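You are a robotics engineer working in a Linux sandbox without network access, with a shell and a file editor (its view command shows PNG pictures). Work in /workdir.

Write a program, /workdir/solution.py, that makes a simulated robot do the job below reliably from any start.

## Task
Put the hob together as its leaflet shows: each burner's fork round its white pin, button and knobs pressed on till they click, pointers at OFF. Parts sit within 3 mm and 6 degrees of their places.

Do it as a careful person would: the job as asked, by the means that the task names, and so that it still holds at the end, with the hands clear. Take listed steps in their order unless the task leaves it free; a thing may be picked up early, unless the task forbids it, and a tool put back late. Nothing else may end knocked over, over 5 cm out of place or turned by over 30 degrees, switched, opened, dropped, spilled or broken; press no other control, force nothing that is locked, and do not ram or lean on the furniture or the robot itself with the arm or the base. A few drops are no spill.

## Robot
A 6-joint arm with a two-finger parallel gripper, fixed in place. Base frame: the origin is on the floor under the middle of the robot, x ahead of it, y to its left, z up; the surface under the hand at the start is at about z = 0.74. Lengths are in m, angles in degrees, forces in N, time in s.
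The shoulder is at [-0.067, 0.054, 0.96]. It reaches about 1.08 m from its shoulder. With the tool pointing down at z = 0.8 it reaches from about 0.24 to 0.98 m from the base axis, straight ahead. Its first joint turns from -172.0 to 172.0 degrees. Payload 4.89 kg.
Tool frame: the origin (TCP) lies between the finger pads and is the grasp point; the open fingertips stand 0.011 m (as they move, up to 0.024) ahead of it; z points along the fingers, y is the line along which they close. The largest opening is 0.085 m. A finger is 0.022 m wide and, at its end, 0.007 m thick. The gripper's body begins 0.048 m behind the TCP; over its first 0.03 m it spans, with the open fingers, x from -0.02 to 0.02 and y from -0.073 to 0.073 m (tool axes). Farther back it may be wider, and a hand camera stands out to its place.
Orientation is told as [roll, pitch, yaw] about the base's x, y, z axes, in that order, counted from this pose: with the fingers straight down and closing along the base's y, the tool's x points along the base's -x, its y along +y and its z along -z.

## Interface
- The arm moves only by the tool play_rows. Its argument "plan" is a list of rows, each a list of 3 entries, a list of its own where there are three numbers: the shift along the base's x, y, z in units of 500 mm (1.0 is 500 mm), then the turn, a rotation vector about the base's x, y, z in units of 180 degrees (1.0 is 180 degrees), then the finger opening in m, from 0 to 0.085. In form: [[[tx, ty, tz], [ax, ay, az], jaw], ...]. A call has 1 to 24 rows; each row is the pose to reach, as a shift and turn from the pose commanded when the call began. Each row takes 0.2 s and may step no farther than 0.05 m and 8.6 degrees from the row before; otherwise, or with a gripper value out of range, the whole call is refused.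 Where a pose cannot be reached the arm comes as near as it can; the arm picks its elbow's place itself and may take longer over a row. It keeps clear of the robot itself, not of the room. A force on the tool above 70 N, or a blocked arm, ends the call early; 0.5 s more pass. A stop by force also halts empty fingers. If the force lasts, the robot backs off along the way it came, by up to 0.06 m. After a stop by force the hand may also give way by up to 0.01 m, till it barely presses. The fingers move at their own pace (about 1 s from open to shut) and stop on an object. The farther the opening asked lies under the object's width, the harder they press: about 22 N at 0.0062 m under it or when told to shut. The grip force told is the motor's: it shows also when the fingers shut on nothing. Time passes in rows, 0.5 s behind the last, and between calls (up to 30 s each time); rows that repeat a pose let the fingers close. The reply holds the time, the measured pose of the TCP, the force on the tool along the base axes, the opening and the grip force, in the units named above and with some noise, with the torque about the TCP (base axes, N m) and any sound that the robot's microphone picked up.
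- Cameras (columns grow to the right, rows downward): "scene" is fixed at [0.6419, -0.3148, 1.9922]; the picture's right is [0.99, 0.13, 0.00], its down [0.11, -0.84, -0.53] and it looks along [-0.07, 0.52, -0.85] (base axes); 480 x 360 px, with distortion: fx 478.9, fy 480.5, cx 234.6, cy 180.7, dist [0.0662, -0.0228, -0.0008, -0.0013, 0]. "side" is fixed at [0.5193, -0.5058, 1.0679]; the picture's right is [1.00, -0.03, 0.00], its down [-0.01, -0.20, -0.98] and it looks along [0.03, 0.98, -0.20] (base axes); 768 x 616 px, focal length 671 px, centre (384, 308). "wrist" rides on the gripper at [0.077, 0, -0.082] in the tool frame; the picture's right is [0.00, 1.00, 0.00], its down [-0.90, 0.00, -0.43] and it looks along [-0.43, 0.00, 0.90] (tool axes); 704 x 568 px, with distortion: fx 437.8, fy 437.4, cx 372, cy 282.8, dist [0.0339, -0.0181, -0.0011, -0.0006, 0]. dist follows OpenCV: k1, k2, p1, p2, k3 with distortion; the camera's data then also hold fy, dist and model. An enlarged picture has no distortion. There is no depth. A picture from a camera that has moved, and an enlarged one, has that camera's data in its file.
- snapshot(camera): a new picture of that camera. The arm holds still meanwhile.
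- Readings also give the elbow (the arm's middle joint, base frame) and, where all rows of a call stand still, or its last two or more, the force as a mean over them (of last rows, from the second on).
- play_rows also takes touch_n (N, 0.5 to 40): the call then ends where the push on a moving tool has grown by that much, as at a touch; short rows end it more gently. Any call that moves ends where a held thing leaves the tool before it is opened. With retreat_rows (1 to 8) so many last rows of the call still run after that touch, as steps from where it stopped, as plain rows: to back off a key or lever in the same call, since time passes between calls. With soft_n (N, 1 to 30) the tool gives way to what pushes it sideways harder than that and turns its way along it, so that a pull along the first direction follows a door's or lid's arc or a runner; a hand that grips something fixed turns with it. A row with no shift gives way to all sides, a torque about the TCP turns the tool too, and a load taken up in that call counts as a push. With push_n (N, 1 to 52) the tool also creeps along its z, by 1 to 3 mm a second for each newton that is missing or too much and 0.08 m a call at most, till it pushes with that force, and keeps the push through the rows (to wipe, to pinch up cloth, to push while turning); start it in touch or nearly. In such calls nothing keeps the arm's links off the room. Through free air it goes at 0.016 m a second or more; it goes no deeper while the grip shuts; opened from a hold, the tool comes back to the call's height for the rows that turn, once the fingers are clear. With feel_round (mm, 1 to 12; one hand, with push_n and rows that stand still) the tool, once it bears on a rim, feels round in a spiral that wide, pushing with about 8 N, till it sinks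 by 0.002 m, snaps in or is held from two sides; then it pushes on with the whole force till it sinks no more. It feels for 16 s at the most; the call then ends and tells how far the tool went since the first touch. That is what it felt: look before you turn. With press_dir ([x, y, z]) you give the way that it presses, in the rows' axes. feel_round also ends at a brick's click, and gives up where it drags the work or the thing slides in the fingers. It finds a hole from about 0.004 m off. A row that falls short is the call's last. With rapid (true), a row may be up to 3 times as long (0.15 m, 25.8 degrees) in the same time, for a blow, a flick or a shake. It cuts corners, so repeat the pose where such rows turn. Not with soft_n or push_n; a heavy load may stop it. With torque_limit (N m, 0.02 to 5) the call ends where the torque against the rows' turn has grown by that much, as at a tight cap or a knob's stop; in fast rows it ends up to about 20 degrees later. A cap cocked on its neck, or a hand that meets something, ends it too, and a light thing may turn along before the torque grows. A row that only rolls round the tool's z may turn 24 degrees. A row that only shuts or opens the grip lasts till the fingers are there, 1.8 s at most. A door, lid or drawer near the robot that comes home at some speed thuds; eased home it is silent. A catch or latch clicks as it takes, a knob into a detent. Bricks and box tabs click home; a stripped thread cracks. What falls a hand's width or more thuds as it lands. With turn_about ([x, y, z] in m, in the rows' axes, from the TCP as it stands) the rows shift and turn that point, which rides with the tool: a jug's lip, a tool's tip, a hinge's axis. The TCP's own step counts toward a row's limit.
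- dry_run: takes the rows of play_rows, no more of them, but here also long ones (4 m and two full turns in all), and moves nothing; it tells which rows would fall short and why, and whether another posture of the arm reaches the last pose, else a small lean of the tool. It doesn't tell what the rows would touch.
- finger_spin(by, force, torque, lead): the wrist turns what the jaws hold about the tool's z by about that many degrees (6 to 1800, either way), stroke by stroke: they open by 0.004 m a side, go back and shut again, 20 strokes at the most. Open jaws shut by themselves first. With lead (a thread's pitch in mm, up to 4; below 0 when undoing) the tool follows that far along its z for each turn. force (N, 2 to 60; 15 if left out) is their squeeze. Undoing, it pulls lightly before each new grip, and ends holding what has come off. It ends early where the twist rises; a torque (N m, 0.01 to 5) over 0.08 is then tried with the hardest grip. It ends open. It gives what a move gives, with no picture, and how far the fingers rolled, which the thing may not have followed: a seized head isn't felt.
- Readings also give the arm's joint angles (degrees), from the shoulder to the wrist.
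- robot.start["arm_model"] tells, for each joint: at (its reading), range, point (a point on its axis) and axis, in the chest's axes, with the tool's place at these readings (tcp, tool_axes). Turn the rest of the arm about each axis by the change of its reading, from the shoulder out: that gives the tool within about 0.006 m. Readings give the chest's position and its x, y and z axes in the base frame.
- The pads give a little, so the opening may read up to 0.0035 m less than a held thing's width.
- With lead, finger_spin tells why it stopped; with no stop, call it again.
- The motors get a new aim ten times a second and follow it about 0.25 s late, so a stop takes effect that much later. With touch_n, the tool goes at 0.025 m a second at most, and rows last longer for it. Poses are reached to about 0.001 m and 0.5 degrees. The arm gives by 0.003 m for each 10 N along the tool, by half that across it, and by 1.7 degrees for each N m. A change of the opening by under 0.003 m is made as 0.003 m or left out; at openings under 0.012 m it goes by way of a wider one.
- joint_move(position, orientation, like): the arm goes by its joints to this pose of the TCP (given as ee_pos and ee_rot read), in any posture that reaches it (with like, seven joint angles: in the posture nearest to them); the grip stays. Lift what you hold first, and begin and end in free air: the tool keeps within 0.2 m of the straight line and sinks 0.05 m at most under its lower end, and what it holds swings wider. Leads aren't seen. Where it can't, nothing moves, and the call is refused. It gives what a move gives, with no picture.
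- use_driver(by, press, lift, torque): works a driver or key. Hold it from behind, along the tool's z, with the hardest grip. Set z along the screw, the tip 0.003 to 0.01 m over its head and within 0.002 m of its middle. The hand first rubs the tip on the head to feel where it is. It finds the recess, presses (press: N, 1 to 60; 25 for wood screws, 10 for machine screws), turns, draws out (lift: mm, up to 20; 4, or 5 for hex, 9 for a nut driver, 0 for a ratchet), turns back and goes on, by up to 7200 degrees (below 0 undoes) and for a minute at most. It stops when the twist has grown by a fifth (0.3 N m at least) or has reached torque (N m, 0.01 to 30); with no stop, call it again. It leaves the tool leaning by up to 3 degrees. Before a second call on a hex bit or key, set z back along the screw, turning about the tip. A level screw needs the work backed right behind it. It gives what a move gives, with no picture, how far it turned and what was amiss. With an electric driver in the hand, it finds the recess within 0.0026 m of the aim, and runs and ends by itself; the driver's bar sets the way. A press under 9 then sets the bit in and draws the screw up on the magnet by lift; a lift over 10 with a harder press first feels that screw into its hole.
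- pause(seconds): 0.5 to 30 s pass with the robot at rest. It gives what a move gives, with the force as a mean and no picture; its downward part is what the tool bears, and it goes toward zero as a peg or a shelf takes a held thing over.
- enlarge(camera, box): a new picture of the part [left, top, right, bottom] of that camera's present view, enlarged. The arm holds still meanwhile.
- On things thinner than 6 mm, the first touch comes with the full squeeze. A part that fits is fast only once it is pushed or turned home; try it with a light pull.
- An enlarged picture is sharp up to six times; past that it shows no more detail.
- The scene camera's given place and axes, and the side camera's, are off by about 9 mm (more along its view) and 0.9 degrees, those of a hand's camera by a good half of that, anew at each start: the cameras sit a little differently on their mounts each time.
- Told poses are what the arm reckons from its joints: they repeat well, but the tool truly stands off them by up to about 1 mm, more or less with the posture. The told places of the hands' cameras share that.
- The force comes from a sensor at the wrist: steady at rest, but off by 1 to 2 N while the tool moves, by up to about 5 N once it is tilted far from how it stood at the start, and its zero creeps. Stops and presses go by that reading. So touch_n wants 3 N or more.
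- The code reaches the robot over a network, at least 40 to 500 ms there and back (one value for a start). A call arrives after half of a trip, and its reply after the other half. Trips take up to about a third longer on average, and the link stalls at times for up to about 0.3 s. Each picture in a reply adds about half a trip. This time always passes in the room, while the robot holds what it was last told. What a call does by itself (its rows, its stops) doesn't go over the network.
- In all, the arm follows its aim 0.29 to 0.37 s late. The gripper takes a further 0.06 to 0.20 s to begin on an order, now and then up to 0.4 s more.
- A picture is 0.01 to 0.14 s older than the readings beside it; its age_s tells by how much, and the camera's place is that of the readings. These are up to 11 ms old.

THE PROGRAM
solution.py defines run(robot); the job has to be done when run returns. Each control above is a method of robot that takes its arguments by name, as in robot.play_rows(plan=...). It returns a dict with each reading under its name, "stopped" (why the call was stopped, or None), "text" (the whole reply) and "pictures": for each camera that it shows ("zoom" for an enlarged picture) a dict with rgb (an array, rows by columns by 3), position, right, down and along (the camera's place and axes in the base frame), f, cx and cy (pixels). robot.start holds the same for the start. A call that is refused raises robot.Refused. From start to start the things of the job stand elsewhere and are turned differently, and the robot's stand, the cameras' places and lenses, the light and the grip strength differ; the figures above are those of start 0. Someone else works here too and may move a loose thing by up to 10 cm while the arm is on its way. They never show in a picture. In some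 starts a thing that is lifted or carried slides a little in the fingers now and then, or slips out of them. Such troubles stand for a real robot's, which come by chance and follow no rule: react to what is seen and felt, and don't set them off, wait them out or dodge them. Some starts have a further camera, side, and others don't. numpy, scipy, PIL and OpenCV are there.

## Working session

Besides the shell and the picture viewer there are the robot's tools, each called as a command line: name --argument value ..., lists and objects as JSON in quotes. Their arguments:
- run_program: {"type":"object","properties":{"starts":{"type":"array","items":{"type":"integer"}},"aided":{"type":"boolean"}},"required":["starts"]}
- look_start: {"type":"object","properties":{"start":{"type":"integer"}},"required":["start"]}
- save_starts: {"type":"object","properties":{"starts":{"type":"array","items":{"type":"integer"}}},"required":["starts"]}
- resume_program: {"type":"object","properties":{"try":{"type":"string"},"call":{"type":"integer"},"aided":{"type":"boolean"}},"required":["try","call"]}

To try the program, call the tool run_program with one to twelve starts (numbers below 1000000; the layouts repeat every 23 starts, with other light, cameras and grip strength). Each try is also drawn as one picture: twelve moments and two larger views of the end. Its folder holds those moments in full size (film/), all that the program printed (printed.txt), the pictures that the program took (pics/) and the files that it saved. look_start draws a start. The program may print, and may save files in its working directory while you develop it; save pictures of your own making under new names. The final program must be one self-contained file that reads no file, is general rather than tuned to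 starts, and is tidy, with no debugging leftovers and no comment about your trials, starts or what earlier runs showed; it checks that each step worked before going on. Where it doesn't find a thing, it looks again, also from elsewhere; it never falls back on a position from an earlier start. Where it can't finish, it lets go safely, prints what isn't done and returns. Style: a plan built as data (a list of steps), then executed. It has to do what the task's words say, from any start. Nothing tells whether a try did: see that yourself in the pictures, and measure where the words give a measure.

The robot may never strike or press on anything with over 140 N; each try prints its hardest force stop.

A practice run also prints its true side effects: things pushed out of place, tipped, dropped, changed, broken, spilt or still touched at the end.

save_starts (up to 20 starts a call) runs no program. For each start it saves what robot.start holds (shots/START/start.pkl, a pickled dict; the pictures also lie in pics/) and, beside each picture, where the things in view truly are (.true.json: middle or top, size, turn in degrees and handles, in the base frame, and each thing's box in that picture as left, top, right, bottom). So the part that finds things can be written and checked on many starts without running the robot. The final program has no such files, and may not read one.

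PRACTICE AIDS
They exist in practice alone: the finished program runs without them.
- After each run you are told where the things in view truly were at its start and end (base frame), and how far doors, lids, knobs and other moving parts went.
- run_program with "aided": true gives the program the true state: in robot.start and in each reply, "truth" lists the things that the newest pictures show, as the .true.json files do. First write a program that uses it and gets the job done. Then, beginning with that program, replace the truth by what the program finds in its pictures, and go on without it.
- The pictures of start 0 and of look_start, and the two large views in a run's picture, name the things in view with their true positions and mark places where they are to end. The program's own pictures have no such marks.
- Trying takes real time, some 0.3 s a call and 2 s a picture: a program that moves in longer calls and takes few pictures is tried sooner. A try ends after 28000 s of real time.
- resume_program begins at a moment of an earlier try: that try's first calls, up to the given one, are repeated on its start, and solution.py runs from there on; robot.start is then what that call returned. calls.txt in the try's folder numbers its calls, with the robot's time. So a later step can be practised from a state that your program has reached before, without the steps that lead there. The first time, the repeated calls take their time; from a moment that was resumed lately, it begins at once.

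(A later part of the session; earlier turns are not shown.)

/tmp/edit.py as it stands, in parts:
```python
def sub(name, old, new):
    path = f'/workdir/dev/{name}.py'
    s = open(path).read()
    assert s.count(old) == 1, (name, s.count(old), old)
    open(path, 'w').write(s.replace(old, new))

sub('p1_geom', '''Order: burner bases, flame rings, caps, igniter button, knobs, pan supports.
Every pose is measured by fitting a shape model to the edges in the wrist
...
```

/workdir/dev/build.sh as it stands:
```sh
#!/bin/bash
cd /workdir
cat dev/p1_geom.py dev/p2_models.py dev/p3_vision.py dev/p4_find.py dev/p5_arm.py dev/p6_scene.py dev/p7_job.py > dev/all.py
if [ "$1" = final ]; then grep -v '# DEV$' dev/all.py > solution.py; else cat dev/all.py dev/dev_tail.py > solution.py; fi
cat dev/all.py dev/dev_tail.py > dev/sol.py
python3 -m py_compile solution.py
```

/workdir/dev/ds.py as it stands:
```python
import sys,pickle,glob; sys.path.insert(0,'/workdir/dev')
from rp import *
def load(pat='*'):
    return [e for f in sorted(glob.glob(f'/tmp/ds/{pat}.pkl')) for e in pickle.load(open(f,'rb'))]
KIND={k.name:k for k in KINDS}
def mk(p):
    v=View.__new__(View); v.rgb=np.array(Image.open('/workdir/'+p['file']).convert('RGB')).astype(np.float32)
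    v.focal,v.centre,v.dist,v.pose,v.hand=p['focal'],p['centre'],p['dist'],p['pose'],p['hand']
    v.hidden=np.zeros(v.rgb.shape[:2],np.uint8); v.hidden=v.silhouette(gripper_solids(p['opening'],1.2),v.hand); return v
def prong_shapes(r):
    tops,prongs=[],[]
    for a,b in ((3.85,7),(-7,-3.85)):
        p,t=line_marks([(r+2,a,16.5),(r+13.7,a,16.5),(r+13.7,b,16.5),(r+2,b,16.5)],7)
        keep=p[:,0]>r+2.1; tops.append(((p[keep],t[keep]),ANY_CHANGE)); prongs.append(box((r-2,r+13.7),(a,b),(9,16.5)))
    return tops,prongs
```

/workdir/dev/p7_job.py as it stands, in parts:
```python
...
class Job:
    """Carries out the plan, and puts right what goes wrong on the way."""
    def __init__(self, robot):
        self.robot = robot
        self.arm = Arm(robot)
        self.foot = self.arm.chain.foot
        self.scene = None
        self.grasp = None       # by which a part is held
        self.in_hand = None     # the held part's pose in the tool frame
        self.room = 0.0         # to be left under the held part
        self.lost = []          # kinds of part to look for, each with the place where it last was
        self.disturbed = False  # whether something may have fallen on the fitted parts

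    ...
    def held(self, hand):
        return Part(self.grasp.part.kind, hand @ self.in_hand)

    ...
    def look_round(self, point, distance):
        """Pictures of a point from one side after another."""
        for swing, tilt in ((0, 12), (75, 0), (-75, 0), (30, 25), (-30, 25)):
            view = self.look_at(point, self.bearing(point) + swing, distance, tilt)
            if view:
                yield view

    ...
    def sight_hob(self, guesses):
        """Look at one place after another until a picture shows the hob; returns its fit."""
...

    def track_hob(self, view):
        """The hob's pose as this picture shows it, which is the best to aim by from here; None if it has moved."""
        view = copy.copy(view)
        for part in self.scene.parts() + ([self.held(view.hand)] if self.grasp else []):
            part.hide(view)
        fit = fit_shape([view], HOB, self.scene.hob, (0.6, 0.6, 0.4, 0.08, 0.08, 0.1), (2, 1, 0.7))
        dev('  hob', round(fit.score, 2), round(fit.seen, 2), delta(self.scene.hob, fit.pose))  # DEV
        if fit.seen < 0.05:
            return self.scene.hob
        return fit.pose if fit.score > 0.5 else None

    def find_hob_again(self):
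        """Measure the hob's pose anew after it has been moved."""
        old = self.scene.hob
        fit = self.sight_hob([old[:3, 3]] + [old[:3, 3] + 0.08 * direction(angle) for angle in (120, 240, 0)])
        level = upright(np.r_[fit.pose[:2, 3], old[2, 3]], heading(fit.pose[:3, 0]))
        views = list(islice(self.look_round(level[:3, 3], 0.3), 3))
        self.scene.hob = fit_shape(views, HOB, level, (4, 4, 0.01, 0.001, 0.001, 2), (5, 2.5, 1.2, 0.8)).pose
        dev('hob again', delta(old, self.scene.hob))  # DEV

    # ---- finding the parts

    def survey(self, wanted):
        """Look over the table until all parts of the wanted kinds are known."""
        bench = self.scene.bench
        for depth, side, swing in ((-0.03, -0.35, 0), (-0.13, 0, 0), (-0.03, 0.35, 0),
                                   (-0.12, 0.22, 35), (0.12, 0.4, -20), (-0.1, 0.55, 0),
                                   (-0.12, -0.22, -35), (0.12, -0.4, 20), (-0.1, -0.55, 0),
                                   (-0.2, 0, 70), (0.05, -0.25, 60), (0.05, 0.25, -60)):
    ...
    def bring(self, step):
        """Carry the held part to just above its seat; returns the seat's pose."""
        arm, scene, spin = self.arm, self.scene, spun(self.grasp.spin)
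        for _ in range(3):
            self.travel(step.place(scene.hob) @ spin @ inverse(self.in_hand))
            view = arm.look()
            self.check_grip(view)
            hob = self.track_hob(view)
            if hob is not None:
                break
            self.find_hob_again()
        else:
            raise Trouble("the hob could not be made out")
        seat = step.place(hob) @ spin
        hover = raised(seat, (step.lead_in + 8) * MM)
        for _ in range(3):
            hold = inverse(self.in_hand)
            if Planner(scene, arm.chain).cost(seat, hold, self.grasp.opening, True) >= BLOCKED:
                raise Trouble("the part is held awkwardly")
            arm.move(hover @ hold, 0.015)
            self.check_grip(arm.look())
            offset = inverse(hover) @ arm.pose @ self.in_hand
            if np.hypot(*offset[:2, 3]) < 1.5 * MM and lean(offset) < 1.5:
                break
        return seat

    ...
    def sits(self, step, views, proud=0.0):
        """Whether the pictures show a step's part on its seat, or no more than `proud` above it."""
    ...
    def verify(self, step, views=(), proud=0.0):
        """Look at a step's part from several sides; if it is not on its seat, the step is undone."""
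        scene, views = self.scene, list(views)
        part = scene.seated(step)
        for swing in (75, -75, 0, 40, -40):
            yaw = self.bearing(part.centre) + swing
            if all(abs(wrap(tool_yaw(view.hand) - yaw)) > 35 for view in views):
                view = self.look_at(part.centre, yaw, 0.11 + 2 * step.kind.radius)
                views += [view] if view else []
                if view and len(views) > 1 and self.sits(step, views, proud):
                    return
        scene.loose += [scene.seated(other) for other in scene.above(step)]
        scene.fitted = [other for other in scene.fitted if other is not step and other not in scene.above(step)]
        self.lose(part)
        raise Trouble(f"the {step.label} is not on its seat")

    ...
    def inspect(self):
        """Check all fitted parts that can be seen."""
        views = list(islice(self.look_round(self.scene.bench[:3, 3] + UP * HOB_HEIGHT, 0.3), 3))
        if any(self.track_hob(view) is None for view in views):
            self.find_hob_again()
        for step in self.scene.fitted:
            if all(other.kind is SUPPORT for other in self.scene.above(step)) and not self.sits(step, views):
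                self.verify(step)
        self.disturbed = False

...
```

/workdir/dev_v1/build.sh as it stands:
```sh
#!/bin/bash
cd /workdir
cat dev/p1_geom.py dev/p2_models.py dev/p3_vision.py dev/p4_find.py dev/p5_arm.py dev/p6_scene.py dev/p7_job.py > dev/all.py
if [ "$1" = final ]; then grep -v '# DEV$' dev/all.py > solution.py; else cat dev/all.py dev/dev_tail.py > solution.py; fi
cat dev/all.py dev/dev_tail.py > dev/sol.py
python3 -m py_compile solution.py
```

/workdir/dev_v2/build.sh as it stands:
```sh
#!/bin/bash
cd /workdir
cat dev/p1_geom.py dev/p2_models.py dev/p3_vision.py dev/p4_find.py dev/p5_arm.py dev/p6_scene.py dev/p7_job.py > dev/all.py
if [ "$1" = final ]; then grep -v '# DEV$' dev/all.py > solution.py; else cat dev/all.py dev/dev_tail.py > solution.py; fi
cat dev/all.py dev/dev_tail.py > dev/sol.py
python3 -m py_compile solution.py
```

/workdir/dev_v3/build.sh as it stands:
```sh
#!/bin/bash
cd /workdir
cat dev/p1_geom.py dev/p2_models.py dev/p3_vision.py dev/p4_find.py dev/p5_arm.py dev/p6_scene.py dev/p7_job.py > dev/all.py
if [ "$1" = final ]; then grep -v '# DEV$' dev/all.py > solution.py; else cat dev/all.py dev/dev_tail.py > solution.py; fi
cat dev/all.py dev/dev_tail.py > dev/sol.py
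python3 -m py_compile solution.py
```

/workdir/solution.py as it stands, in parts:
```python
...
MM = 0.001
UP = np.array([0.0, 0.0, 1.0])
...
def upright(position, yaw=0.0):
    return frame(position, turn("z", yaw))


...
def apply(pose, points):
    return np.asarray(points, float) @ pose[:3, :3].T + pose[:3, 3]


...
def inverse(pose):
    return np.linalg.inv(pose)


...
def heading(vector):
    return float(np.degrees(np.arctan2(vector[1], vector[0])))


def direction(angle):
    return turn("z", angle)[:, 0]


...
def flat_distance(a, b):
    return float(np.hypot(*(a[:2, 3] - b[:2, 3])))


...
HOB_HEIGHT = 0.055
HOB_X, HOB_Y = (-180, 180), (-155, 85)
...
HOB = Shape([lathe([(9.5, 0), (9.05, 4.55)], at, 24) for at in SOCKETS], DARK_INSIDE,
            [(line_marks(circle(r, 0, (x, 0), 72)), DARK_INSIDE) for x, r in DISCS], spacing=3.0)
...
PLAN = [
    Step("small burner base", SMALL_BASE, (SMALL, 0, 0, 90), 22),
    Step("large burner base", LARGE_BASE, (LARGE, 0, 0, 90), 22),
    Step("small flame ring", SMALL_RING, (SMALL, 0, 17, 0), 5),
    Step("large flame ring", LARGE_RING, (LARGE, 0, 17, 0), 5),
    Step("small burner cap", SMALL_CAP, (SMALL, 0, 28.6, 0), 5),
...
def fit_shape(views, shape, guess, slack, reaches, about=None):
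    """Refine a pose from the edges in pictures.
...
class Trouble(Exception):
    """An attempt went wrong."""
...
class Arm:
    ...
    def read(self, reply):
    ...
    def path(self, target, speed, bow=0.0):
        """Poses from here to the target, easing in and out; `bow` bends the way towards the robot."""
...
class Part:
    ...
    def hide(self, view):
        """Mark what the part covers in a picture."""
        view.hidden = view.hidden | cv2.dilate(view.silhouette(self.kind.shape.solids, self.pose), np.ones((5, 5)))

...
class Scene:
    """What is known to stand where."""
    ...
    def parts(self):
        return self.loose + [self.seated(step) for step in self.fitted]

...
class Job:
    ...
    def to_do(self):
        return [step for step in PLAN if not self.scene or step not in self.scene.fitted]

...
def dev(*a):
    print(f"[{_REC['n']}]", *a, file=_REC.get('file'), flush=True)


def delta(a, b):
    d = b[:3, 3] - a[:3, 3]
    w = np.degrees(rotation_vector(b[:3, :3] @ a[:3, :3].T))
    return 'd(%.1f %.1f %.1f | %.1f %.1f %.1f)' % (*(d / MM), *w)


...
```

run_program --starts '[43,45,37,42]'

```text
start 43: the program ran to its end; ended at 945 s after 477 calls; force stops 0; side effects: none; picture: runs/024_start43/film.png
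truly, at the start (base frame, m): tabletop hob middle [0.436, 0.705, 0.783], turned -47.0 degrees; small burner base middle [0.598, 0.32, 0.751], turned 140.0 degrees; small flame ring middle [0.121, 0.799, 0.748], turned -136.0 degrees; small burner cap middle [0.147, 0.699, 0.747], turned 117.0 degrees; pan support middle [0.235, 0.942, 0.766], turned 131.0 degrees; large burner base middle [0.02, 0.935, 0.751], turned -16.0 degrees; large flame ring middle [0.425, 0.436, 0.748], turned -135.0 degrees; large burner cap middle [0.558, 0.403, 0.747], turned -164.0 degrees; pan support middle [0.73, 0.505, 0.766], turned 32.0 degrees; hob knob middle [0.209, 0.631, 0.753], turned 159.0 degrees; hob knob middle [0.318, 0.573, 0.753], turned 52.0 degrees; igniter button middle [0.246, 0.582, 0.748], turned 85.0 degrees
truly, at the end (base frame, m): tabletop hob middle [0.436, 0.705, 0.783], turned -47.0 degrees; small burner base middle [0.4, 0.792, 0.806], turned -47.0 degrees; small flame ring middle [0.395, 0.787, 0.82], turned -152.0 degrees; small burner cap middle [0.394, 0.786, 0.83], turned 101.0 degrees; pan support middle [0.395, 0.786, 0.821], turned 133.0 degrees; large burner base middle [0.519, 0.663, 0.806], turned -47.0 degrees; large flame ring middle [0.514, 0.657, 0.82], turned -122.0 degrees; large burner cap middle [0.515, 0.658, 0.83], turned -148.0 degrees; pan support middle [0.515, 0.658, 0.821], turned 133.0 degrees; hob knob middle [0.424, 0.574, 0.809], turned -47.0 degrees; hob knob middle [0.304, 0.703, 0.809], turned -47.0 degrees; igniter button middle [0.364, 0.639, 0.804], turned 83.0 degrees; hob leaflet middle [0.617, 0.94, 0.873], turned -36.0 degrees
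small burner base: the small burner base is not on its seat
large burner base: the large burner base is not on its seat
left knob: the arm fell short
pan support of the small burner: the pan support of the small burner is not on its seat
The hob is assembled.
real 647 cpu 192

start 45: the program ran to its end; ended at 1031 s after 534 calls; force stops 0; side effects: none; picture: runs/024_start45/film.png
truly, at the start (base frame, m): tabletop hob middle [0.527, 0.673, 0.783], turned -43.0 degrees; small burner base middle [0.537, 0.391, 0.751], turned 113.0 degrees; small flame ring middle [0.19, 0.936, 0.748], turned 28.0 degrees; small burner cap middle [0.178, 0.843, 0.747], turned -159.0 degrees; pan support middle [0.394, 0.969, 0.766], turned 121.0 degrees; large burner base middle [0.29, 0.763, 0.751], turned -46.0 degrees; large flame ring middle [0.664, 0.417, 0.748], turned -101.0 degrees; large burner cap middle [0.73, 0.303, 0.747], turned 73.0 degrees; pan support middle [0.874, 0.472, 0.766], turned 147.0 degrees; hob knob middle [0.4, 0.541, 0.753], turned 152.0 degrees; hob knob middle [0.488, 0.453, 0.753], turned -25.0 degrees; igniter button middle [0.435, 0.486, 0.748], turned 31.0 degrees
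truly, at the end (base frame, m): tabletop hob middle [0.525, 0.671, 0.783], turned -42.0 degrees; small burner base middle [0.481, 0.754, 0.806], turned -42.0 degrees; small flame ring middle [0.476, 0.748, 0.82], turned -15.0 degrees; small burner cap middle [0.476, 0.748, 0.83], turned 158.0 degrees; pan support middle [0.477, 0.75, 0.821], turned -132.0 degrees; large burner base middle [0.612, 0.636, 0.806], turned -42.0 degrees; large flame ring middle [0.607, 0.63, 0.82], turned -111.0 degrees; large burner cap middle [0.606, 0.63, 0.83], turned 75.0 degrees; pan support middle [0.608, 0.631, 0.821], turned 138.0 degrees; hob knob middle [0.394, 0.658, 0.809], turned -42.0 degrees; hob knob middle [0.525, 0.54, 0.809], turned -43.0 degrees; igniter button middle [0.459, 0.599, 0.804], turned 46.0 degrees; hob leaflet middle [0.706, 0.952, 0.873], turned -44.0 degrees
small burner base: the small burner base is not on its seat
large burner base: the large burner base is not on its seat
large burner base: the part left the fingers
left knob: the left knob is not on its seat
pan support of the small burner: the pan support of the small burner is not on its seat
The hob is assembled.
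real 710 cpu 218

start 37: the program ran to its end; ended at 1721 s after 863 calls; force stops 0; side effects: none; picture: runs/024_start37/film.png
truly, at the start (base frame, m): tabletop hob middle [0.503, 0.613, 0.783], turned -128.0 degrees; small burner base middle [0.411, 0.312, 0.751], turned -82.0 degrees; small flame ring middle [0.353, 0.824, 0.748], turned 19.0 degrees; small burner cap middle [0.238, 0.678, 0.747], turned 45.0 degrees; pan support middle [0.228, 0.951, 0.766], turned 141.0 degrees; large burner base middle [0.125, 0.656, 0.751], turned 33.0 degrees; large flame ring middle [0.64, 0.226, 0.748], turned -145.0 degrees; large burner cap middle [0.553, 0.37, 0.747], turned -175.0 degrees; pan support middle [0.767, 0.493, 0.766], turned -92.0 degrees; hob knob middle [0.183, 0.75, 0.753], turned 5.0 degrees; hob knob middle [0.329, 0.428, 0.753], turned -40.0 degrees; igniter button middle [0.251, 0.503, 0.748], turned 145.0 degrees
truly, at the end (base frame, m): tabletop hob middle [0.5, 0.614, 0.783], turned -127.0 degrees; small burner base middle [0.578, 0.664, 0.806], turned -128.0 degrees; small flame ring middle [0.573, 0.669, 0.82], turned -33.0 degrees; small burner cap middle [0.572, 0.669, 0.83], turned 12.0 degrees; pan support middle [0.467, 0.528, 0.821], turned 53.0 degrees; large burner base middle [0.473, 0.524, 0.806], turned -128.0 degrees; large flame ring middle [0.468, 0.529, 0.82], turned -152.0 degrees; large burner cap middle [0.468, 0.528, 0.83], turned -144.0 degrees; pan support middle [0.573, 0.668, 0.821], turned -127.0 degrees; hob knob middle [0.475, 0.743, 0.809], turned -128.0 degrees; hob knob middle [0.369, 0.602, 0.809], turned -127.0 degrees; igniter button middle [0.422, 0.673, 0.804], turned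 143.0 degrees; hob leaflet middle [0.674, 0.886, 0.873], turned -45.0 degrees
small burner base: the small burner base is not on its seat
large burner base: the large burner base is not on its seat
left knob: the left knob is not on its seat
left knob: the small burner cap is not on its seat
small burner cap: the small flame ring is not on its seat
small flame ring: the small burner base is not on its seat
small burner base: the large burner cap is not on its seat
small burner base: the igniter button is not on its seat
pan support of the small burner: the part left the fingers
pan support of the small burner: the pan support of the small burner is not on its seat
The hob is assembled.
real 1121 cpu 344

start 42: the program ran to its end; ended at 1058 s after 554 calls; force stops 0; side effects: none; picture: runs/024_start42/film.png
truly, at the start (base frame, m): tabletop hob middle [0.494, 0.705, 0.783], turned 125.0 degrees; small burner base middle [0.666, 0.338, 0.751], turned 8.0 degrees; small flame ring middle [0.081, 0.789, 0.748], turned 72.0 degrees; small burner cap middle [0.169, 0.808, 0.747], turned 127.0 degrees; pan support middle [0.338, 0.974, 0.766], turned 146.0 degrees; large burner base middle [0.109, 0.908, 0.751], turned 65.0 degrees; large flame ring middle [0.709, 0.214, 0.748], turned 84.0 degrees; large burner cap middle [0.534, 0.332, 0.747], turned -53.0 degrees; pan support middle [0.771, 0.488, 0.766], turned -94.0 degrees; hob knob middle [0.213, 0.703, 0.753], turned 125.0 degrees; hob knob middle [0.452, 0.447, 0.753], turned -26.0 degrees; igniter button middle [0.357, 0.49, 0.748], turned 158.0 degrees
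truly, at the end (base frame, m): tabletop hob middle [0.494, 0.706, 0.783], turned 126.0 degrees; small burner base middle [0.52, 0.616, 0.806], turned 126.0 degrees; small flame ring middle [0.526, 0.62, 0.82], turned 52.0 degrees; small burner cap middle [0.526, 0.62, 0.83], turned 110.0 degrees; pan support middle [0.423, 0.763, 0.821], turned 125.0 degrees; large burner base middle [0.417, 0.759, 0.806], turned 125.0 degrees; large flame ring middle [0.423, 0.763, 0.82], turned 133.0 degrees; large burner cap middle [0.423, 0.763, 0.83], turned -14.0 degrees; pan support middle [0.525, 0.621, 0.821], turned 36.0 degrees; hob knob middle [0.522, 0.835, 0.809], turned 126.0 degrees; hob knob middle [0.625, 0.692, 0.809], turned 125.0 degrees; igniter button middle [0.574, 0.763, 0.804], turned 167.0 degrees; hob leaflet middle [0.715, 0.902, 0.873], turned -45.0 degrees
small burner base: the small burner base is not on its seat
large burner base: the large burner base is not on its seat
left knob: the left knob is not on its seat
pan support of the small burner: the pan support of the small burner is not on its seat
pan support of the small burner: the small burner cap is not on its seat
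The hob is assembled.
real 730 cpu 222
```

```bash
cd /workdir; grep -n "FAULT yaw" runs/024_start37/log.txt; awk '/FAULT yaw/{n++} n==3' runs/024_start37/log.txt | head -95 | cut -c1-170; echo ======; awk '/FAULT yaw/{n++} n==3' runs/024_start43/log.txt | head -34 | cut -c1-170
```

```text
24:[37] FAULT yaw
64:[121] FAULT yaw
161:[299] FAULT yaw
394:[769] FAULT yaw
[299] FAULT yaw
[301]   push 5 d(-0.4 0.4 3.2 | -0.1 0.1 -0.2) [-0.3  0.5  0.5] False
[302]   push 12 d(-0.3 0.3 1.6 | -0.1 0.1 -0.2) [-0.4  0.4  1.8] False
[303]     ! 587.3 snap stopped in row 5: the force on the tool changed by [0.4786, 0.7437, 0.8331] 0.0128
[303]   push 20 d(-0.3 0.5 0.1 | 0.1 -0.0 -0.2) [0.2 0.7 0.6] True
[309]   sits left knob 2 0.44 1.0 d(-0.1 -0.3 -1.2 | 0.6 -0.2 -0.4) askew -34.0
[312]   sits left knob 3 0.51 1.0 d(-0.5 -0.1 -0.6 | 1.0 0.8 -0.7) askew -11.5
[314]   sits left knob 4 0.5 1.0 d(-0.4 -0.3 -0.5 | 1.9 -0.2 -2.9) askew -8.9
[316]   sits left knob 5 0.52 1.0 d(-0.3 -0.4 -0.5 | 1.7 -0.5 -4.2) askew -10.2
[316] TROUBLE the left knob is not on its seat
[316] left knob
[325]   examine knob 0.55 [(221, 0.83, 2, [479.0, 743.0, 809.0]), (-70, 0.39, 7, [478.0, 742.0, 808.0]), (-145, 0.26, 3, [480.0, 743.0, 820.0])]
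[325] left knob
[325]  pick knob [479.35 742.55 795.43] lean 2 yaw -234 tilt 0 open 0.0247 cost 0.49
[328]   seen d(0.0 0.0 0.0 | 0.0 0.0 0.0)
[330]   close 0.85 0.93 d(-0.0 -0.1 0.2 | 0.2 -0.2 -0.2)
[332]   width 13.3
[333]     ! 658.0 pop None [0.4789, 0.7437, 0.8949] 0.0133
[333]  aside knob [374.13 789.92 754.14] lean 0 hand 0
[338] left knob
[347]   examine knob 0.72 [(277, 0.91, 1, [374.0, 790.0, 753.0])]
[347] left knob
[354]   hob 1.0 0.92 d(-1.4 0.6 -0.5 | -0.0 -0.0 0.5)
[354]   hob 1.0 0.96 d(-1.7 0.2 -0.0 | 0.0 -0.1 0.5)
[354]   hob 1.0 0.88 d(-1.8 0.5 0.1 | -0.1 0.0 0.5)
[354]   sits small burner cap 3 0.84 1.0 d(0.7 -3.7 -0.3 | 0.2 -0.7 -0.4) askew 0.0
[360]   sits small burner cap 2 0.23 1.0 d(0.4 -0.3 -0.7 | -1.2 0.4 -0.3) askew 0.0
[362]   sits small burner cap 3 0.21 1.0 d(0.3 -0.5 -0.4 | -1.2 -0.0 -0.3) askew 0.0
[364]   sits small burner cap 4 0.21 1.0 d(0.5 -0.7 -0.2 | -0.3 -1.9 0.2) askew 0.0
[364] TROUBLE the small burner cap is not on its seat
[364] small burner cap
[373]   examine small burner cap 0.55 [(73, 0.61, 1, [573.0, 670.0, 831.0]), (-22, 0.45, 11, [572.0, 669.0, 833.0]), (-30, 0.45, 8, [575.0, 669.0, 832.0])]
[373] small burner cap
[373]  pick small burner cap [573.16 669.5  823.98] lean 1 yaw -30 tilt 0 open 0.057999999999999996 cost 0.99
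[375]   seen d(0.0 0.0 0.0 | 0.0 0.0 0.0)
[377]   close 0.7 1.0 d(0.3 0.2 -0.1 | 0.6 -0.4 -0.1)
[379]   width 45.2
[380]  aside small burner cap [619.26 421.26 745.96] lean 0 hand 0
[385] small burner cap
[394]   examine small burner cap 0.72 [(229, 0.89, 1, [619.0, 421.0, 748.0]), (33, 0.51, 179, [619.0, 421.0, 749.0])]
[394] small burner cap
[401]   hob 1.0 0.91 d(-1.3 0.7 -0.1 | -0.0 -0.0 0.5)
[401]   hob 1.0 0.98 d(-1.4 0.3 -0.1 | 0.0 -0.1 0.5)
[401]   hob 1.0 0.9 d(-1.6 0.5 0.3 | -0.1 0.0 0.5)
[401]   sits small flame ring 3 0.59 1.0 d(0.7 -3.0 -0.2 | -3.4 1.0 1.2) askew 0.0
[407]   sits small flame ring 2 0.28 1.0 d(0.4 -0.3 0.3 | -0.6 -1.4 -0.2) askew 0.0
[409]   sits small flame ring 3 0.25 1.0 d(0.4 -0.7 -0.2 | -1.6 -1.2 -0.0) askew 0.0
[411]   sits small flame ring 4 0.26 1.0 d(0.3 -0.8 -0.4 | -1.8 -0.2 0.3) askew 0.0
[411] TROUBLE the small flame ring is not on its seat
[411] small flame ring
[420]   examine small flame ring 0.55 [(238, 0.71, 2, [573.0, 669.0, 820.0]), (118, 0.6, 177, [573.0, 669.0, 825.0]), (109, 0.58, 5, [574.0, 669.0, 819.0])]
[420] small flame ring
[420]  pick small flame ring [573.58 669.34 812.29] lean 2 yaw -28 tilt 0 open 0.055999999999999994 cost 1.31
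[422]   seen d(0.0 0.0 0.0 | 0.0 0.0 0.0)
[424]   close 0.78 1.0 d(-0.3 0.1 0.3 | -1.0 0.9 0.1)
[426]   width 44.0
[427]  aside small flame ring [296.87 723.36 743.72] lean 0 hand 0
[432] small flame ring
[441]   examine small flame ring 0.72 [(467, 0.91, 0, [297.0, 723.0, 748.0]), (226, 0.62, 180, [297.0, 723.0, 753.0])]
[441] small flame ring
[448]   hob 1.0 0.92 d(-1.4 0.5 -0.0 | -0.0 -0.0 0.5)
[448]   hob 1.0 1.0 d(-1.7 0.2 0.1 | 0.0 -0.1 0.5)
[448]   hob 1.0 0.93 d(-1.4 0.5 0.1 | -0.1 0.0 0.5)
[448]   sits small burner base 3 0.84 1.0 d(-2.8 -1.1 0.5 | -0.7 -0.2 0.7) askew 0.7
[454]   sits small burner base 2 0.46 1.0 d(-0.5 0.6 -3.2 | 1.4 -4.0 -0.5) askew -0.5
[456]   sits small burner base 3 0.6 1.0 d(-2.8 -0.0 -0.5 | 0.7 -0.4 0.2) askew 0.2
[456] TROUBLE the small burner base is not on its seat
[456] small burner base
[465]   examine small burner base 0.55 [(465, 0.9, 0, [574.0, 669.0, 807.0]), (311, 0.71, 2, [574.0, 669.0, 806.0]), (225, 0.68, 180, [574.0, 669.0, 816.0])]
[465] small burner base
[465]  pick small burner base [573.73 668.7  796.02] lean 0 yaw -26 tilt 0 open 0.057999999999999996 cost 1.93
[467]   seen d(0.0 0.0 0.0 | 0.0 0.0 0.0)
[469]   close 0.93 1.0 d(0.1 0.2 -0.3 | 0.4 0.2 0.5)
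[471]   width 45.6
[472]  aside small burner base [673.53 328.23 751.2 ] lean 0 hand 0
[477] small burner base
[486]   examine small burner base 0.72 [(437, 0.88, 0, [674.0, 329.0, 751.0]), (187, 0.57, 180, [674.0, 329.0, 760.0])]
[486] small burner base
[493]   hob 1.0 0.97 d(-1.4 0.4 0.0 | -0.0 -0.0 0.5)
[493]   hob 1.0 1.0 d(-1.7 0.3 -0.0 | 0.0 -0.0 0.5)
[493]   hob 1.0 0.95 d(-1.6 0.6 0.3 | -0.0 0.0 0.5)
[493]   sits large burner cap 3 0.45 1.0 d(0.3 -1.7 0.8 | -4.8 -1.1 0.4) askew 0.0
[499]   sits large burner cap 2 0.48 1.0 d(0.3 -1.1 0.6 | -3.7 -4.2 0.1) askew 0.0
[501]   sits large burner cap 3 0.42 1.0 d(0.2 -1.1 0.5 | -3.8 -3.9 -0.3) askew 0.0
[501] TROUBLE the large burner cap is not on its seat
[501] small burner base
[510]   examine large burner cap 0.55 [(83, 0.62, 1, [467.0, 529.0, 831.0]), (-8, 0.5, 8, [466.0, 530.0, 832.0]), (-25, 0.47, 179, [467.0, 530.0, 833.0])]
[510] small burner base
[510]  pick large burner cap [466.78 529.4  824.43] lean 1 yaw -20 tilt 0 open 0.07 cost 0.82
[512]   seen d(0.0 0.0 0.0 | 0.0 0.0 0.0)
[514]   close 0.68 1.0 d(0.1 0.6 -0.3 | 0.5 -0.2 -0.0)
[516]   width 57.6
[517]  aside large burner cap [189.94 781.37 744.75] lean 0 hand 0
[522] small burner base
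[531]   examine large burner cap 0.72 [(278, 0.88, 1, [191.0, 781.0, 748.0]), (64, 0.52, 179, [191.0, 781.0, 750.0])]
======
[293] FAULT yaw
[295] TROUBLE the arm fell short
[295] left knob
[295]  aside knob [576.1  480.92 754.69] lean 1 hand 0
[302] left knob
[311]   examine knob 0.72 [(285, 0.92, 1, [576.0, 481.0, 754.0])]
[311] left knob
[318]   hob 1.0 0.83 d(0.0 -0.2 0.0 | 0.0 -0.0 0.0)
[318]   hob 1.0 0.95 d(-0.1 -0.2 -0.1 | 0.0 0.0 0.0)
[318]   hob 1.0 0.91 d(0.1 0.0 0.2 | 0.0 -0.0 0.0)
[318]   sits small burner cap 3 0.83 1.0 d(0.3 -0.7 -0.0 | -0.6 -0.6 -0.1) askew 0.0
[318]   sits large burner cap 3 0.72 0.96 d(0.3 0.1 0.2 | -0.5 0.1 -0.4) askew 0.0
[318]   sits igniter button 3 0.89 1.0 d(-0.1 -0.0 0.1 | 1.0 0.7 0.7) askew 0.0
[318] left knob
[318]  pick knob [316.99 573.08 740.46] lean 0 yaw -220 tilt 7 open 0.0247 cost 2.35
[321]   seen d(0.4 -0.3 0.2 | -0.0 -0.1 1.1)
[323]   close 0.87 0.86 d(0.2 0.1 -0.0 | -0.2 -0.1 0.1)
[325]   width 13.2
[327]   grip 0.98 0.51 d(0.1 -0.1 -0.0 | -0.4 -0.3 0.3)
[329]   grip 0.95 0.51 d(0.0 -0.0 -0.0 | 0.1 -0.2 0.0)
[329]   hob 1.0 0.09 d(0.2 0.0 0.1 | -0.0 -0.0 0.0)
[331]   grip 0.98 0.51 d(0.0 -0.0 -0.0 | -0.1 0.0 -0.0)
[333]   push 5 d(-0.9 -0.3 5.1 | -0.2 0.1 0.1) [-0.4  0.5 -0.8] False
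[334]   push 12 d(-0.9 -0.1 1.4 | -0.1 0.0 -0.2) [-0.6  0.8  0.4] False
[335]     ! 652.9 snap stopped in row 5: the force on the tool changed by [0.3048, 0.7044, 0.8335] 0.0128
[335]   push 20 d(-0.7 -0.1 0.2 | -0.1 0.0 -0.2) [ 1.8  1.4 -1.3] True
[340]   sits left knob 2 0.76 1.0 d(-0.3 0.3 -0.6 | -0.4 0.7 0.3) askew 0.3
[340] right knob
[340]  pick knob [576.19 481.04 739.84] lean 1 yaw -194 tilt 0 open 0.0247 cost 1.03
[342]   seen d(0.7 -0.3 0.8 | -0.0 -1.0 -0.9)
[344]   close 0.88 0.92 d(-0.1 0.2 0.1 | -0.0 -0.1 0.3)
[346]   width 12.8
[348]   grip 0.97 0.53 d(-0.1 -0.2 -0.0 | -0.2 -0.3 -0.2)
[350]   grip 0.87 0.54 d(-0.1 0.1 0.0 | -0.1 0.2 -0.1)
```

```bash
cd /workdir; cat > /tmp/edit4.py <<'E'
exec(open('/tmp/edit.py').read().split("sub('p1_geom'")[0])
s=open('/workdir/dev/p7_job.py').read()
a=s.index('    def track_hob(self, view):'); b=s.index('    # ---- finding the parts')
new='''    def masked(self, view):
        """A copy of a picture in which all known parts are marked as hiding what is behind them."""
        view = copy.copy(view)
        for part in self.scene.parts() + ([self.held(view.hand)] if self.grasp else []):
            part.hide(view)
        return view

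    def track_hob(self, view):
        """The hob's pose as this picture shows it, which is the best to aim by from here; None if it has moved."""
        fit = fit_shape([self.masked(view)], HOB, self.scene.hob, (0.6, 0.6, 0.4, 0.08, 0.08, 0.1), (2, 1, 0.7))
        dev('  hob', round(fit.score, 2), round(fit.seen, 2), delta(self.scene.hob, fit.pose))  # DEV
        if fit.seen < 0.05:
            return self.scene.hob
        return fit.pose if fit.score > 0.5 else None

    def measure_hob(self):
        """Measure the hob's pose anew, as it may have been moved; returns the pictures taken for that."""
        for _ in range(3):
            hob = self.scene.hob
            views = list(islice(self.look_round(apply(hob, (0, np.mean(HOB_Y) * MM, 0)), 0.3), 3))
            if views:
                fit = fit_shape([self.masked(view) for view in views], HOB, hob,
                                (4, 4, 0.01, 0.001, 0.001, 2), (5, 2.5, 1.2, 0.8))
                dev('  measure hob', round(fit.score, 2), round(fit.seen, 2), delta(hob, fit.pose))  # DEV
                if fit.score > 0.65:
                    self.scene.hob = fit.pose
                    return views
            pose = self.sight_hob([hob[:3, 3]] + [hob[:3, 3] + 0.08 * direction(angle) for angle in (0, 120, 240)]).pose
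            self.scene.hob = upright(np.r_[pose[:2, 3], hob[2, 3]], heading(pose[:3, 0]))
        raise Trouble("the hob could not be made out")

'''
open('/workdir/dev/p7_job.py','w').write(s[:a]+new+s[b:])
sub('p7_job', '''                break
            self.find_hob_again()
''', '''                break
            self.measure_hob()
''')
sub('p7_job', '''                if view and len(views) > 1 and self.sits(step, views, proud):
                    return
''', '''                if view and len(views) > 1 and self.sits(step, views, proud):
                    return
        self.disturbed = True
        if self.sits(step, views + self.measure_hob(), proud):
            return
''')
sub('p7_job', '''        views = list(islice(self.look_round(self.scene.bench[:3, 3] + UP * HOB_HEIGHT, 0.3), 3))
        if any(self.track_hob(view) is None for view in views):
            self.find_hob_again()
''', '''        views = self.measure_hob()
''')
sub('p7_job', '''        self.disturbed = False  # whether something may have fallen on the fitted parts''', '''        self.disturbed = False  # whether the fitted parts may have been knocked or moved''')
E
python3 /tmp/edit4.py; dev/build.sh final; awk 'length>120' solution.py; grep -n "find_hob_again" solution.py; sed -n '/def verify/,/# ---- carrying/p' solution.py
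cat > /tmp/t4.py <<'E'
import sys,types; sys.path.insert(0,'/workdir/dev')
from ds import *
rng=np.random.default_rng(0)
es=[e for e in load() if e['what']=='sits' and len(e['views'])==3 and e['step']==6]
for e in es:
    j=Job.__new__(Job); j.grasp=None; j.scene=Scene(np.zeros(3),e['hob']); j.scene.fitted=[PLAN[i] for i in e['fitted']]
    vs=[mk(p) for p in e['views']]; out=[]
    for d in (0,3,6,12,30):
        hob=e['hob']@upright(direction(rng.uniform(0,360))*d*MM,rng.choice([-1,1])*d*0.2); j.scene.hob=hob
        f=fit_shape([j.masked(v) for v in vs],HOB,hob,(4,4,0.01,0.001,0.001,2),(5,2.5,1.2,0.8))
        out.append('%.2f/%.2f %.1fmm %.2f'%(f.score,f.seen,flat_distance(f.pose,e['hob'])/MM,heading((inverse(e['hob'])@f.pose)[:,0])))
    print(e['run'][5:],len(e['fitted']),' | '.join(out))
E
dev/build.sh; python3 /tmp/t4.py
```

```text
    def verify(self, step, views=(), proud=0.0):
        """Look at a step's part from several sides; if it is not on its seat, the step is undone."""
        scene, views = self.scene, list(views)
        part = scene.seated(step)
        for swing in (75, -75, 0, 40, -40):
            yaw = self.bearing(part.centre) + swing
            if all(abs(wrap(tool_yaw(view.hand) - yaw)) > 35 for view in views):
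                view = self.look_at(part.centre, yaw, 0.11 + 2 * step.kind.radius)
                views += [view] if view else []
                if view and len(views) > 1 and self.sits(step, views, proud):
                    return
        self.disturbed = True
        if self.sits(step, views + self.measure_hob(), proud):
            return
        scene.loose += [scene.seated(other) for other in scene.above(step)]
        scene.fitted = [other for other in scene.fitted if other is not step and other not in scene.above(step)]
        self.lose(part)
        raise Trouble(f"the {step.label} is not on its seat")

    def fit_on(self, step):
        """Bring the held part to its seat, push it home, let go and check it."""
        self.check_grip(self.arm.look())
        for x, y in NUDGES:
            if self.push_home(step, frame((x * MM, y * MM, 0)) @ self.bring(step)):
                break
        else:
            raise Trouble("the part does not go home")
        part = self.held(self.arm.pose)
        self.scene.fitted.append(step)
        self.let_go()
        if step.clicks and not self.arm.clicked:
            self.verify(step, [self.arm.look()], 3 * MM)
            if not self.press_on(step):
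                self.scene.fitted.remove(step)
                self.lose(part)
                raise Trouble("the part does not click")
        self.verify(step, [self.arm.look()])

    def inspect(self):
        """Check all fitted parts that can be seen."""
        views = self.measure_hob()
        for step in self.scene.fitted:
            if all(other.kind is SUPPORT for other in self.scene.above(step)) and not self.sits(step, views):
                self.verify(step)
        self.disturbed = False

    # ---- carrying out the plan
012_start14 11 1.00/0.50 0.1mm -0.02 | 0.98/0.48 0.1mm -0.02 | 0.91/0.45 0.1mm -0.03 | 0.08/0.49 9.5mm 2.29 | 0.11/0.49 31.2mm 6.51
012_start15 11 0.99/0.47 0.1mm 0.01 | 0.98/0.47 0.1mm 0.01 | 0.91/0.45 0.1mm 0.02 | 0.05/0.47 10.8mm 2.81 | 0.08/0.50 29.6mm -6.81
012_start16 11 0.99/0.47 0.3mm 0.02 | 0.96/0.47 0.3mm 0.02 | 0.92/0.46 0.3mm 0.03 | 0.05/0.47 11.7mm -3.04 | 0.06/0.45 30.0mm -6.03
012_start17 11 0.96/0.47 0.1mm -0.06 | 0.96/0.46 0.2mm -0.04 | 0.90/0.44 0.1mm -0.06 | 0.07/0.45 12.5mm -0.76 | 0.07/0.47 29.7mm 5.20
012_start19 11 0.98/0.48 0.1mm 0.03 | 0.96/0.48 0.1mm 0.02 | 0.90/0.47 0.1mm 0.03 | 0.13/0.48 9.3mm 3.62 | 0.09/0.47 29.7mm 6.93
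012_start20 11 0.92/0.48 0.0mm 0.02 | 0.93/0.48 0.0mm 0.03 | 0.87/0.48 0.0mm 0.03 | 0.08/0.49 10.9mm 2.41 | 0.09/0.45 30.7mm -4.91
012_start21 11 1.00/0.50 0.2mm -0.00 | 0.97/0.49 0.2mm -0.01 | 0.92/0.47 0.2mm -0.01 | 0.08/0.50 10.4mm 2.48 | 0.10/0.48 31.5mm 4.85
012_start22 11 0.99/0.48 0.0mm -0.07 | 0.99/0.48 0.0mm -0.08 | 0.91/0.46 0.0mm -0.08 | 0.06/0.46 9.6mm 3.56 | 0.08/0.46 29.5mm -7.17
012_start24 11 1.00/0.48 0.1mm 0.01 | 0.97/0.46 0.1mm 0.00 | 0.88/0.46 0.1mm 0.02 | 0.11/0.48 9.8mm -3.95 | 0.08/0.46 30.6mm 5.85
012_start25 11 1.00/0.48 0.1mm 0.01 | 0.98/0.46 0.1mm 0.01 | 0.92/0.44 0.1mm 0.01 | 0.09/0.48 11.3mm -2.29 | 0.11/0.48 29.7mm 6.21
020_start18 11 0.96/0.47 0.1mm -0.03 | 0.95/0.46 0.1mm -0.02 | 0.89/0.44 0.1mm -0.02 | 0.38/0.43 8.6mm -5.55 | 0.08/0.48 28.7mm -5.41
020_start23 7 1.00/0.91 0.3mm 0.03 | 1.00/0.90 0.3mm 0.03 | 0.99/0.91 0.3mm 0.02 | 0.11/0.92 12.2mm -2.69 | 0.08/0.90 29.7mm -6.81
020_start23 11 1.00/0.50 0.2mm 0.01 | 0.98/0.48 0.2mm 0.01 | 0.87/0.47 0.2mm 0.00 | 0.10/0.50 13.5mm 2.66 | 0.11/0.48 30.7mm 5.63
020_start26 11 0.94/0.47 0.1mm 0.03 | 0.90/0.46 0.2mm 0.02 | 0.88/0.46 0.1mm 0.01 | 0.14/0.45 9.6mm -3.64 | 0.07/0.47 30.1mm 5.44
020_start27 11 1.00/0.47 0.1mm -0.00 | 0.97/0.46 0.1mm -0.00 | 0.89/0.46 0.1mm 0.01 | 0.08/0.48 10.8mm 2.54 | 0.08/0.45 29.3mm 5.48
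020_start28 11 0.96/0.50 0.2mm 0.01 | 0.95/0.49 0.2mm 0.01 | 0.86/0.45 0.3mm 0.02 | 0.08/0.48 10.1mm -2.07 | 0.08/0.49 28.8mm 5.48
020_start29 11 0.98/0.47 0.1mm 0.02 | 0.99/0.45 0.1mm 0.01 | 0.88/0.44 0.1mm 0.03 | 0.20/0.47 6.8mm -3.74 | 0.09/0.47 28.8mm -5.45
020_start30 11 1.00/0.46 0.0mm -0.05 | 1.00/0.47 0.0mm -0.05 | 0.91/0.44 0.0mm -0.05 | 0.13/0.44 9.2mm -3.72 | 0.07/0.46 29.5mm 6.19
020_start31 11 0.98/0.46 0.1mm 0.05 | 0.96/0.46 0.1mm 0.06 | 0.89/0.44 0.1mm 0.06 | 0.09/0.46 8.5mm -2.93 | 0.06/0.47 30.4mm -5.37
020_start32 11 1.00/0.48 0.1mm -0.00 | 0.98/0.47 0.1mm -0.00 | 0.92/0.45 0.1mm -0.01 | 0.07/0.46 9.6mm 3.85 | 0.06/0.51 29.7mm -5.50
020_start33 11 1.00/0.46 0.1mm -0.00 | 0.99/0.45 0.1mm -0.00 | 0.87/0.44 0.1mm 0.01 | 0.09/0.46 9.7mm -3.28 | 0.08/0.48 28.9mm 5.83
020_start34 11 1.00/0.48 0.1mm -0.01 | 0.99/0.46 0.1mm -0.01 | 0.89/0.46 0.1mm -0.00 | 0.10/0.49 10.3mm -2.37 | 0.08/0.48 28.1mm 6.47
020_start35 11 1.00/0.47 0.3mm -0.02 | 0.99/0.46 0.3mm -0.01 | 0.91/0.44 0.3mm -0.01 | 0.18/0.47 9.4mm 3.84 | 0.11/0.45 31.9mm 5.62
021_start27 10 1.00/0.72 0.1mm -0.01 | 1.00/0.71 0.1mm -0.01 | 0.95/0.69 0.1mm -0.01 | 0.09/0.71 10.8mm 1.98 | 0.06/0.72 28.0mm 6.29
021_start30 9 0.99/0.90 0.2mm -0.02 | 0.99/0.88 0.2mm -0.02 | 0.98/0.91 0.2mm -0.02 | 0.11/0.88 8.3mm 2.15 | 0.04/0.87 28.3mm 5.96
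```

```bash
cd /workdir; cat > dev/x_hob.py <<'E'


_fit_on, _inspect = Job.fit_on, Job.inspect
_N = {}


def _fit2(job, step):
    k = PLAN.index(step); _N[k] = _N.get(k, 0) + 1
    shifts = {2: ((0.003, -0.002, 0), 0.7), 5: ((0.04, -0.05, 0), 9), 8: ((-0.002, 0.002, 0), -0.5)}
    if k in shifts and _N[k] == 1:
        dev('FAULT hob shifted'); job.scene.hob = job.scene.hob @ upright(*shifts[k])
    _fit_on(job, step)


def _inspect2(job):
    if not job.to_do() and not _N.get('last'):
        _N['last'] = 1; dev('FAULT hob shifted'); job.scene.hob = job.scene.hob @ upright((0.02, 0.015, 0), -4)
    _inspect(job)


Job.fit_on, Job.inspect = _fit2, _inspect2
E
dev/build.sh; cat dev/x_hob.py >> solution.py; python3 -m py_compile solution.py && echo ok
```

```text
ok
```

run_program --starts '[43,45,37]'

```text
start 43: the program ran to its end; ended at 1029 s after 437 calls; force stops 0; side effects: sr igniter on the floor; picture: runs/025_start43/film.png
truly, at the start (base frame, m): tabletop hob middle [0.436, 0.705, 0.783], turned -47.0 degrees; small burner base middle [0.598, 0.32, 0.751], turned 140.0 degrees; small flame ring middle [0.121, 0.799, 0.748], turned -136.0 degrees; small burner cap middle [0.147, 0.699, 0.747], turned 117.0 degrees; pan support middle [0.235, 0.942, 0.766], turned 131.0 degrees; large burner base middle [0.02, 0.935, 0.751], turned -16.0 degrees; large flame ring middle [0.425, 0.436, 0.748], turned -135.0 degrees; large burner cap middle [0.558, 0.403, 0.747], turned -164.0 degrees; pan support middle [0.73, 0.505, 0.766], turned 32.0 degrees; hob knob middle [0.209, 0.631, 0.753], turned 159.0 degrees; hob knob middle [0.318, 0.573, 0.753], turned 52.0 degrees; igniter button middle [0.246, 0.582, 0.748], turned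 85.0 degrees
truly, at the end (base frame, m): tabletop hob middle [0.436, 0.705, 0.783], turned -47.0 degrees; small burner base middle [0.4, 0.791, 0.806], turned -47.0 degrees; small flame ring middle [0.394, 0.786, 0.82], turned -154.0 degrees; small burner cap middle [0.394, 0.787, 0.83], turned 69.0 degrees; pan support middle [0.235, 0.942, 0.766], turned 131.0 degrees; large burner base middle [0.52, 0.662, 0.806], turned -47.0 degrees; large flame ring middle [0.514, 0.657, 0.82], turned -123.0 degrees; large burner cap middle [0.514, 0.658, 0.83], turned -150.0 degrees; pan support middle [0.73, 0.505, 0.766], turned 32.0 degrees; hob knob middle [0.209, 0.631, 0.753], turned 159.0 degrees; hob knob middle [0.318, 0.572, 0.753], turned 52.0 degrees; igniter button middle [0.286, 0.399, 0.008], turned 145.0 degrees
small burner cap: the part is no longer as it was
igniter button: the part left the fingers
Giving up (the igniter button was not found).
Not done: igniter button, left knob, right knob, pan support of the small burner, pan support of the large burner
real 735 cpu 342

start 45: the program ran to its end; ended at 593 s after 341 calls; force stops 0; side effects: none; picture: runs/025_start45/film.png
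truly, at the start (base frame, m): tabletop hob middle [0.527, 0.673, 0.783], turned -43.0 degrees; small burner base middle [0.537, 0.391, 0.751], turned 113.0 degrees; small flame ring middle [0.19, 0.936, 0.748], turned 28.0 degrees; small burner cap middle [0.178, 0.843, 0.747], turned -159.0 degrees; pan support middle [0.394, 0.969, 0.766], turned 121.0 degrees; large burner base middle [0.29, 0.763, 0.751], turned -46.0 degrees; large flame ring middle [0.664, 0.417, 0.748], turned -101.0 degrees; large burner cap middle [0.73, 0.303, 0.747], turned 73.0 degrees; pan support middle [0.874, 0.472, 0.766], turned 147.0 degrees; hob knob middle [0.4, 0.541, 0.753], turned 152.0 degrees; hob knob middle [0.488, 0.453, 0.753], turned -25.0 degrees; igniter button middle [0.435, 0.486, 0.748], turned 31.0 degrees
truly, at the end (base frame, m): tabletop hob middle [0.527, 0.673, 0.783], turned -43.0 degrees; small burner base middle [0.484, 0.756, 0.806], turned -42.0 degrees; small flame ring middle [0.479, 0.75, 0.82], turned 0.0 degrees; small burner cap middle [0.479, 0.75, 0.83], turned 171.0 degrees; pan support middle [0.48, 0.752, 0.821], turned 137.0 degrees; large burner base middle [0.613, 0.637, 0.806], turned -43.0 degrees; large flame ring middle [0.608, 0.632, 0.82], turned -80.0 degrees; large burner cap middle [0.608, 0.632, 0.83], turned 103.0 degrees; pan support middle [0.608, 0.632, 0.821], turned 137.0 degrees; hob knob middle [0.395, 0.662, 0.809], turned -44.0 degrees; hob knob middle [0.524, 0.542, 0.809], turned -43.0 degrees; igniter button middle [0.46, 0.602, 0.804], turned 44.0 degrees; hob leaflet middle [0.706, 0.952, 0.873], turned -44.0 degrees
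right knob: the part is no longer as it was
pan support of the small burner: the part has shifted in the fingers
The hob is assembled.
real 376 cpu 86

start 37: the program ran to its end; ended at 611 s after 348 calls; force stops 0; side effects: none; picture: runs/025_start37/film.png
truly, at the start (base frame, m): tabletop hob middle [0.503, 0.613, 0.783], turned -128.0 degrees; small burner base middle [0.411, 0.312, 0.751], turned -82.0 degrees; small flame ring middle [0.353, 0.824, 0.748], turned 19.0 degrees; small burner cap middle [0.238, 0.678, 0.747], turned 45.0 degrees; pan support middle [0.228, 0.951, 0.766], turned 141.0 degrees; large burner base middle [0.125, 0.656, 0.751], turned 33.0 degrees; large flame ring middle [0.64, 0.226, 0.748], turned -145.0 degrees; large burner cap middle [0.553, 0.37, 0.747], turned -175.0 degrees; pan support middle [0.767, 0.493, 0.766], turned -92.0 degrees; hob knob middle [0.183, 0.75, 0.753], turned 5.0 degrees; hob knob middle [0.329, 0.428, 0.753], turned -40.0 degrees; igniter button middle [0.251, 0.503, 0.748], turned 145.0 degrees
truly, at the end (base frame, m): tabletop hob middle [0.503, 0.613, 0.783], turned -128.0 degrees; small burner base middle [0.582, 0.663, 0.806], turned -126.0 degrees; small flame ring middle [0.576, 0.667, 0.82], turned -50.0 degrees; small burner cap middle [0.577, 0.668, 0.83], turned -8.0 degrees; pan support middle [0.469, 0.528, 0.821], turned 52.0 degrees; large burner base middle [0.474, 0.524, 0.806], turned -128.0 degrees; large flame ring middle [0.468, 0.528, 0.82], turned -151.0 degrees; large burner cap middle [0.468, 0.528, 0.83], turned -162.0 degrees; pan support middle [0.577, 0.668, 0.821], turned -127.0 degrees; hob knob middle [0.479, 0.743, 0.809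], turned -128.0 degrees; hob knob middle [0.371, 0.604, 0.809], turned -128.0 degrees; igniter button middle [0.425, 0.673, 0.804], turned 136.0 degrees; hob leaflet middle [0.674, 0.886, 0.873], turned -45.0 degrees
large burner cap: the hob was not found
left knob: the part is no longer as it was
The hob is assembled.
real 353 cpu 71
```

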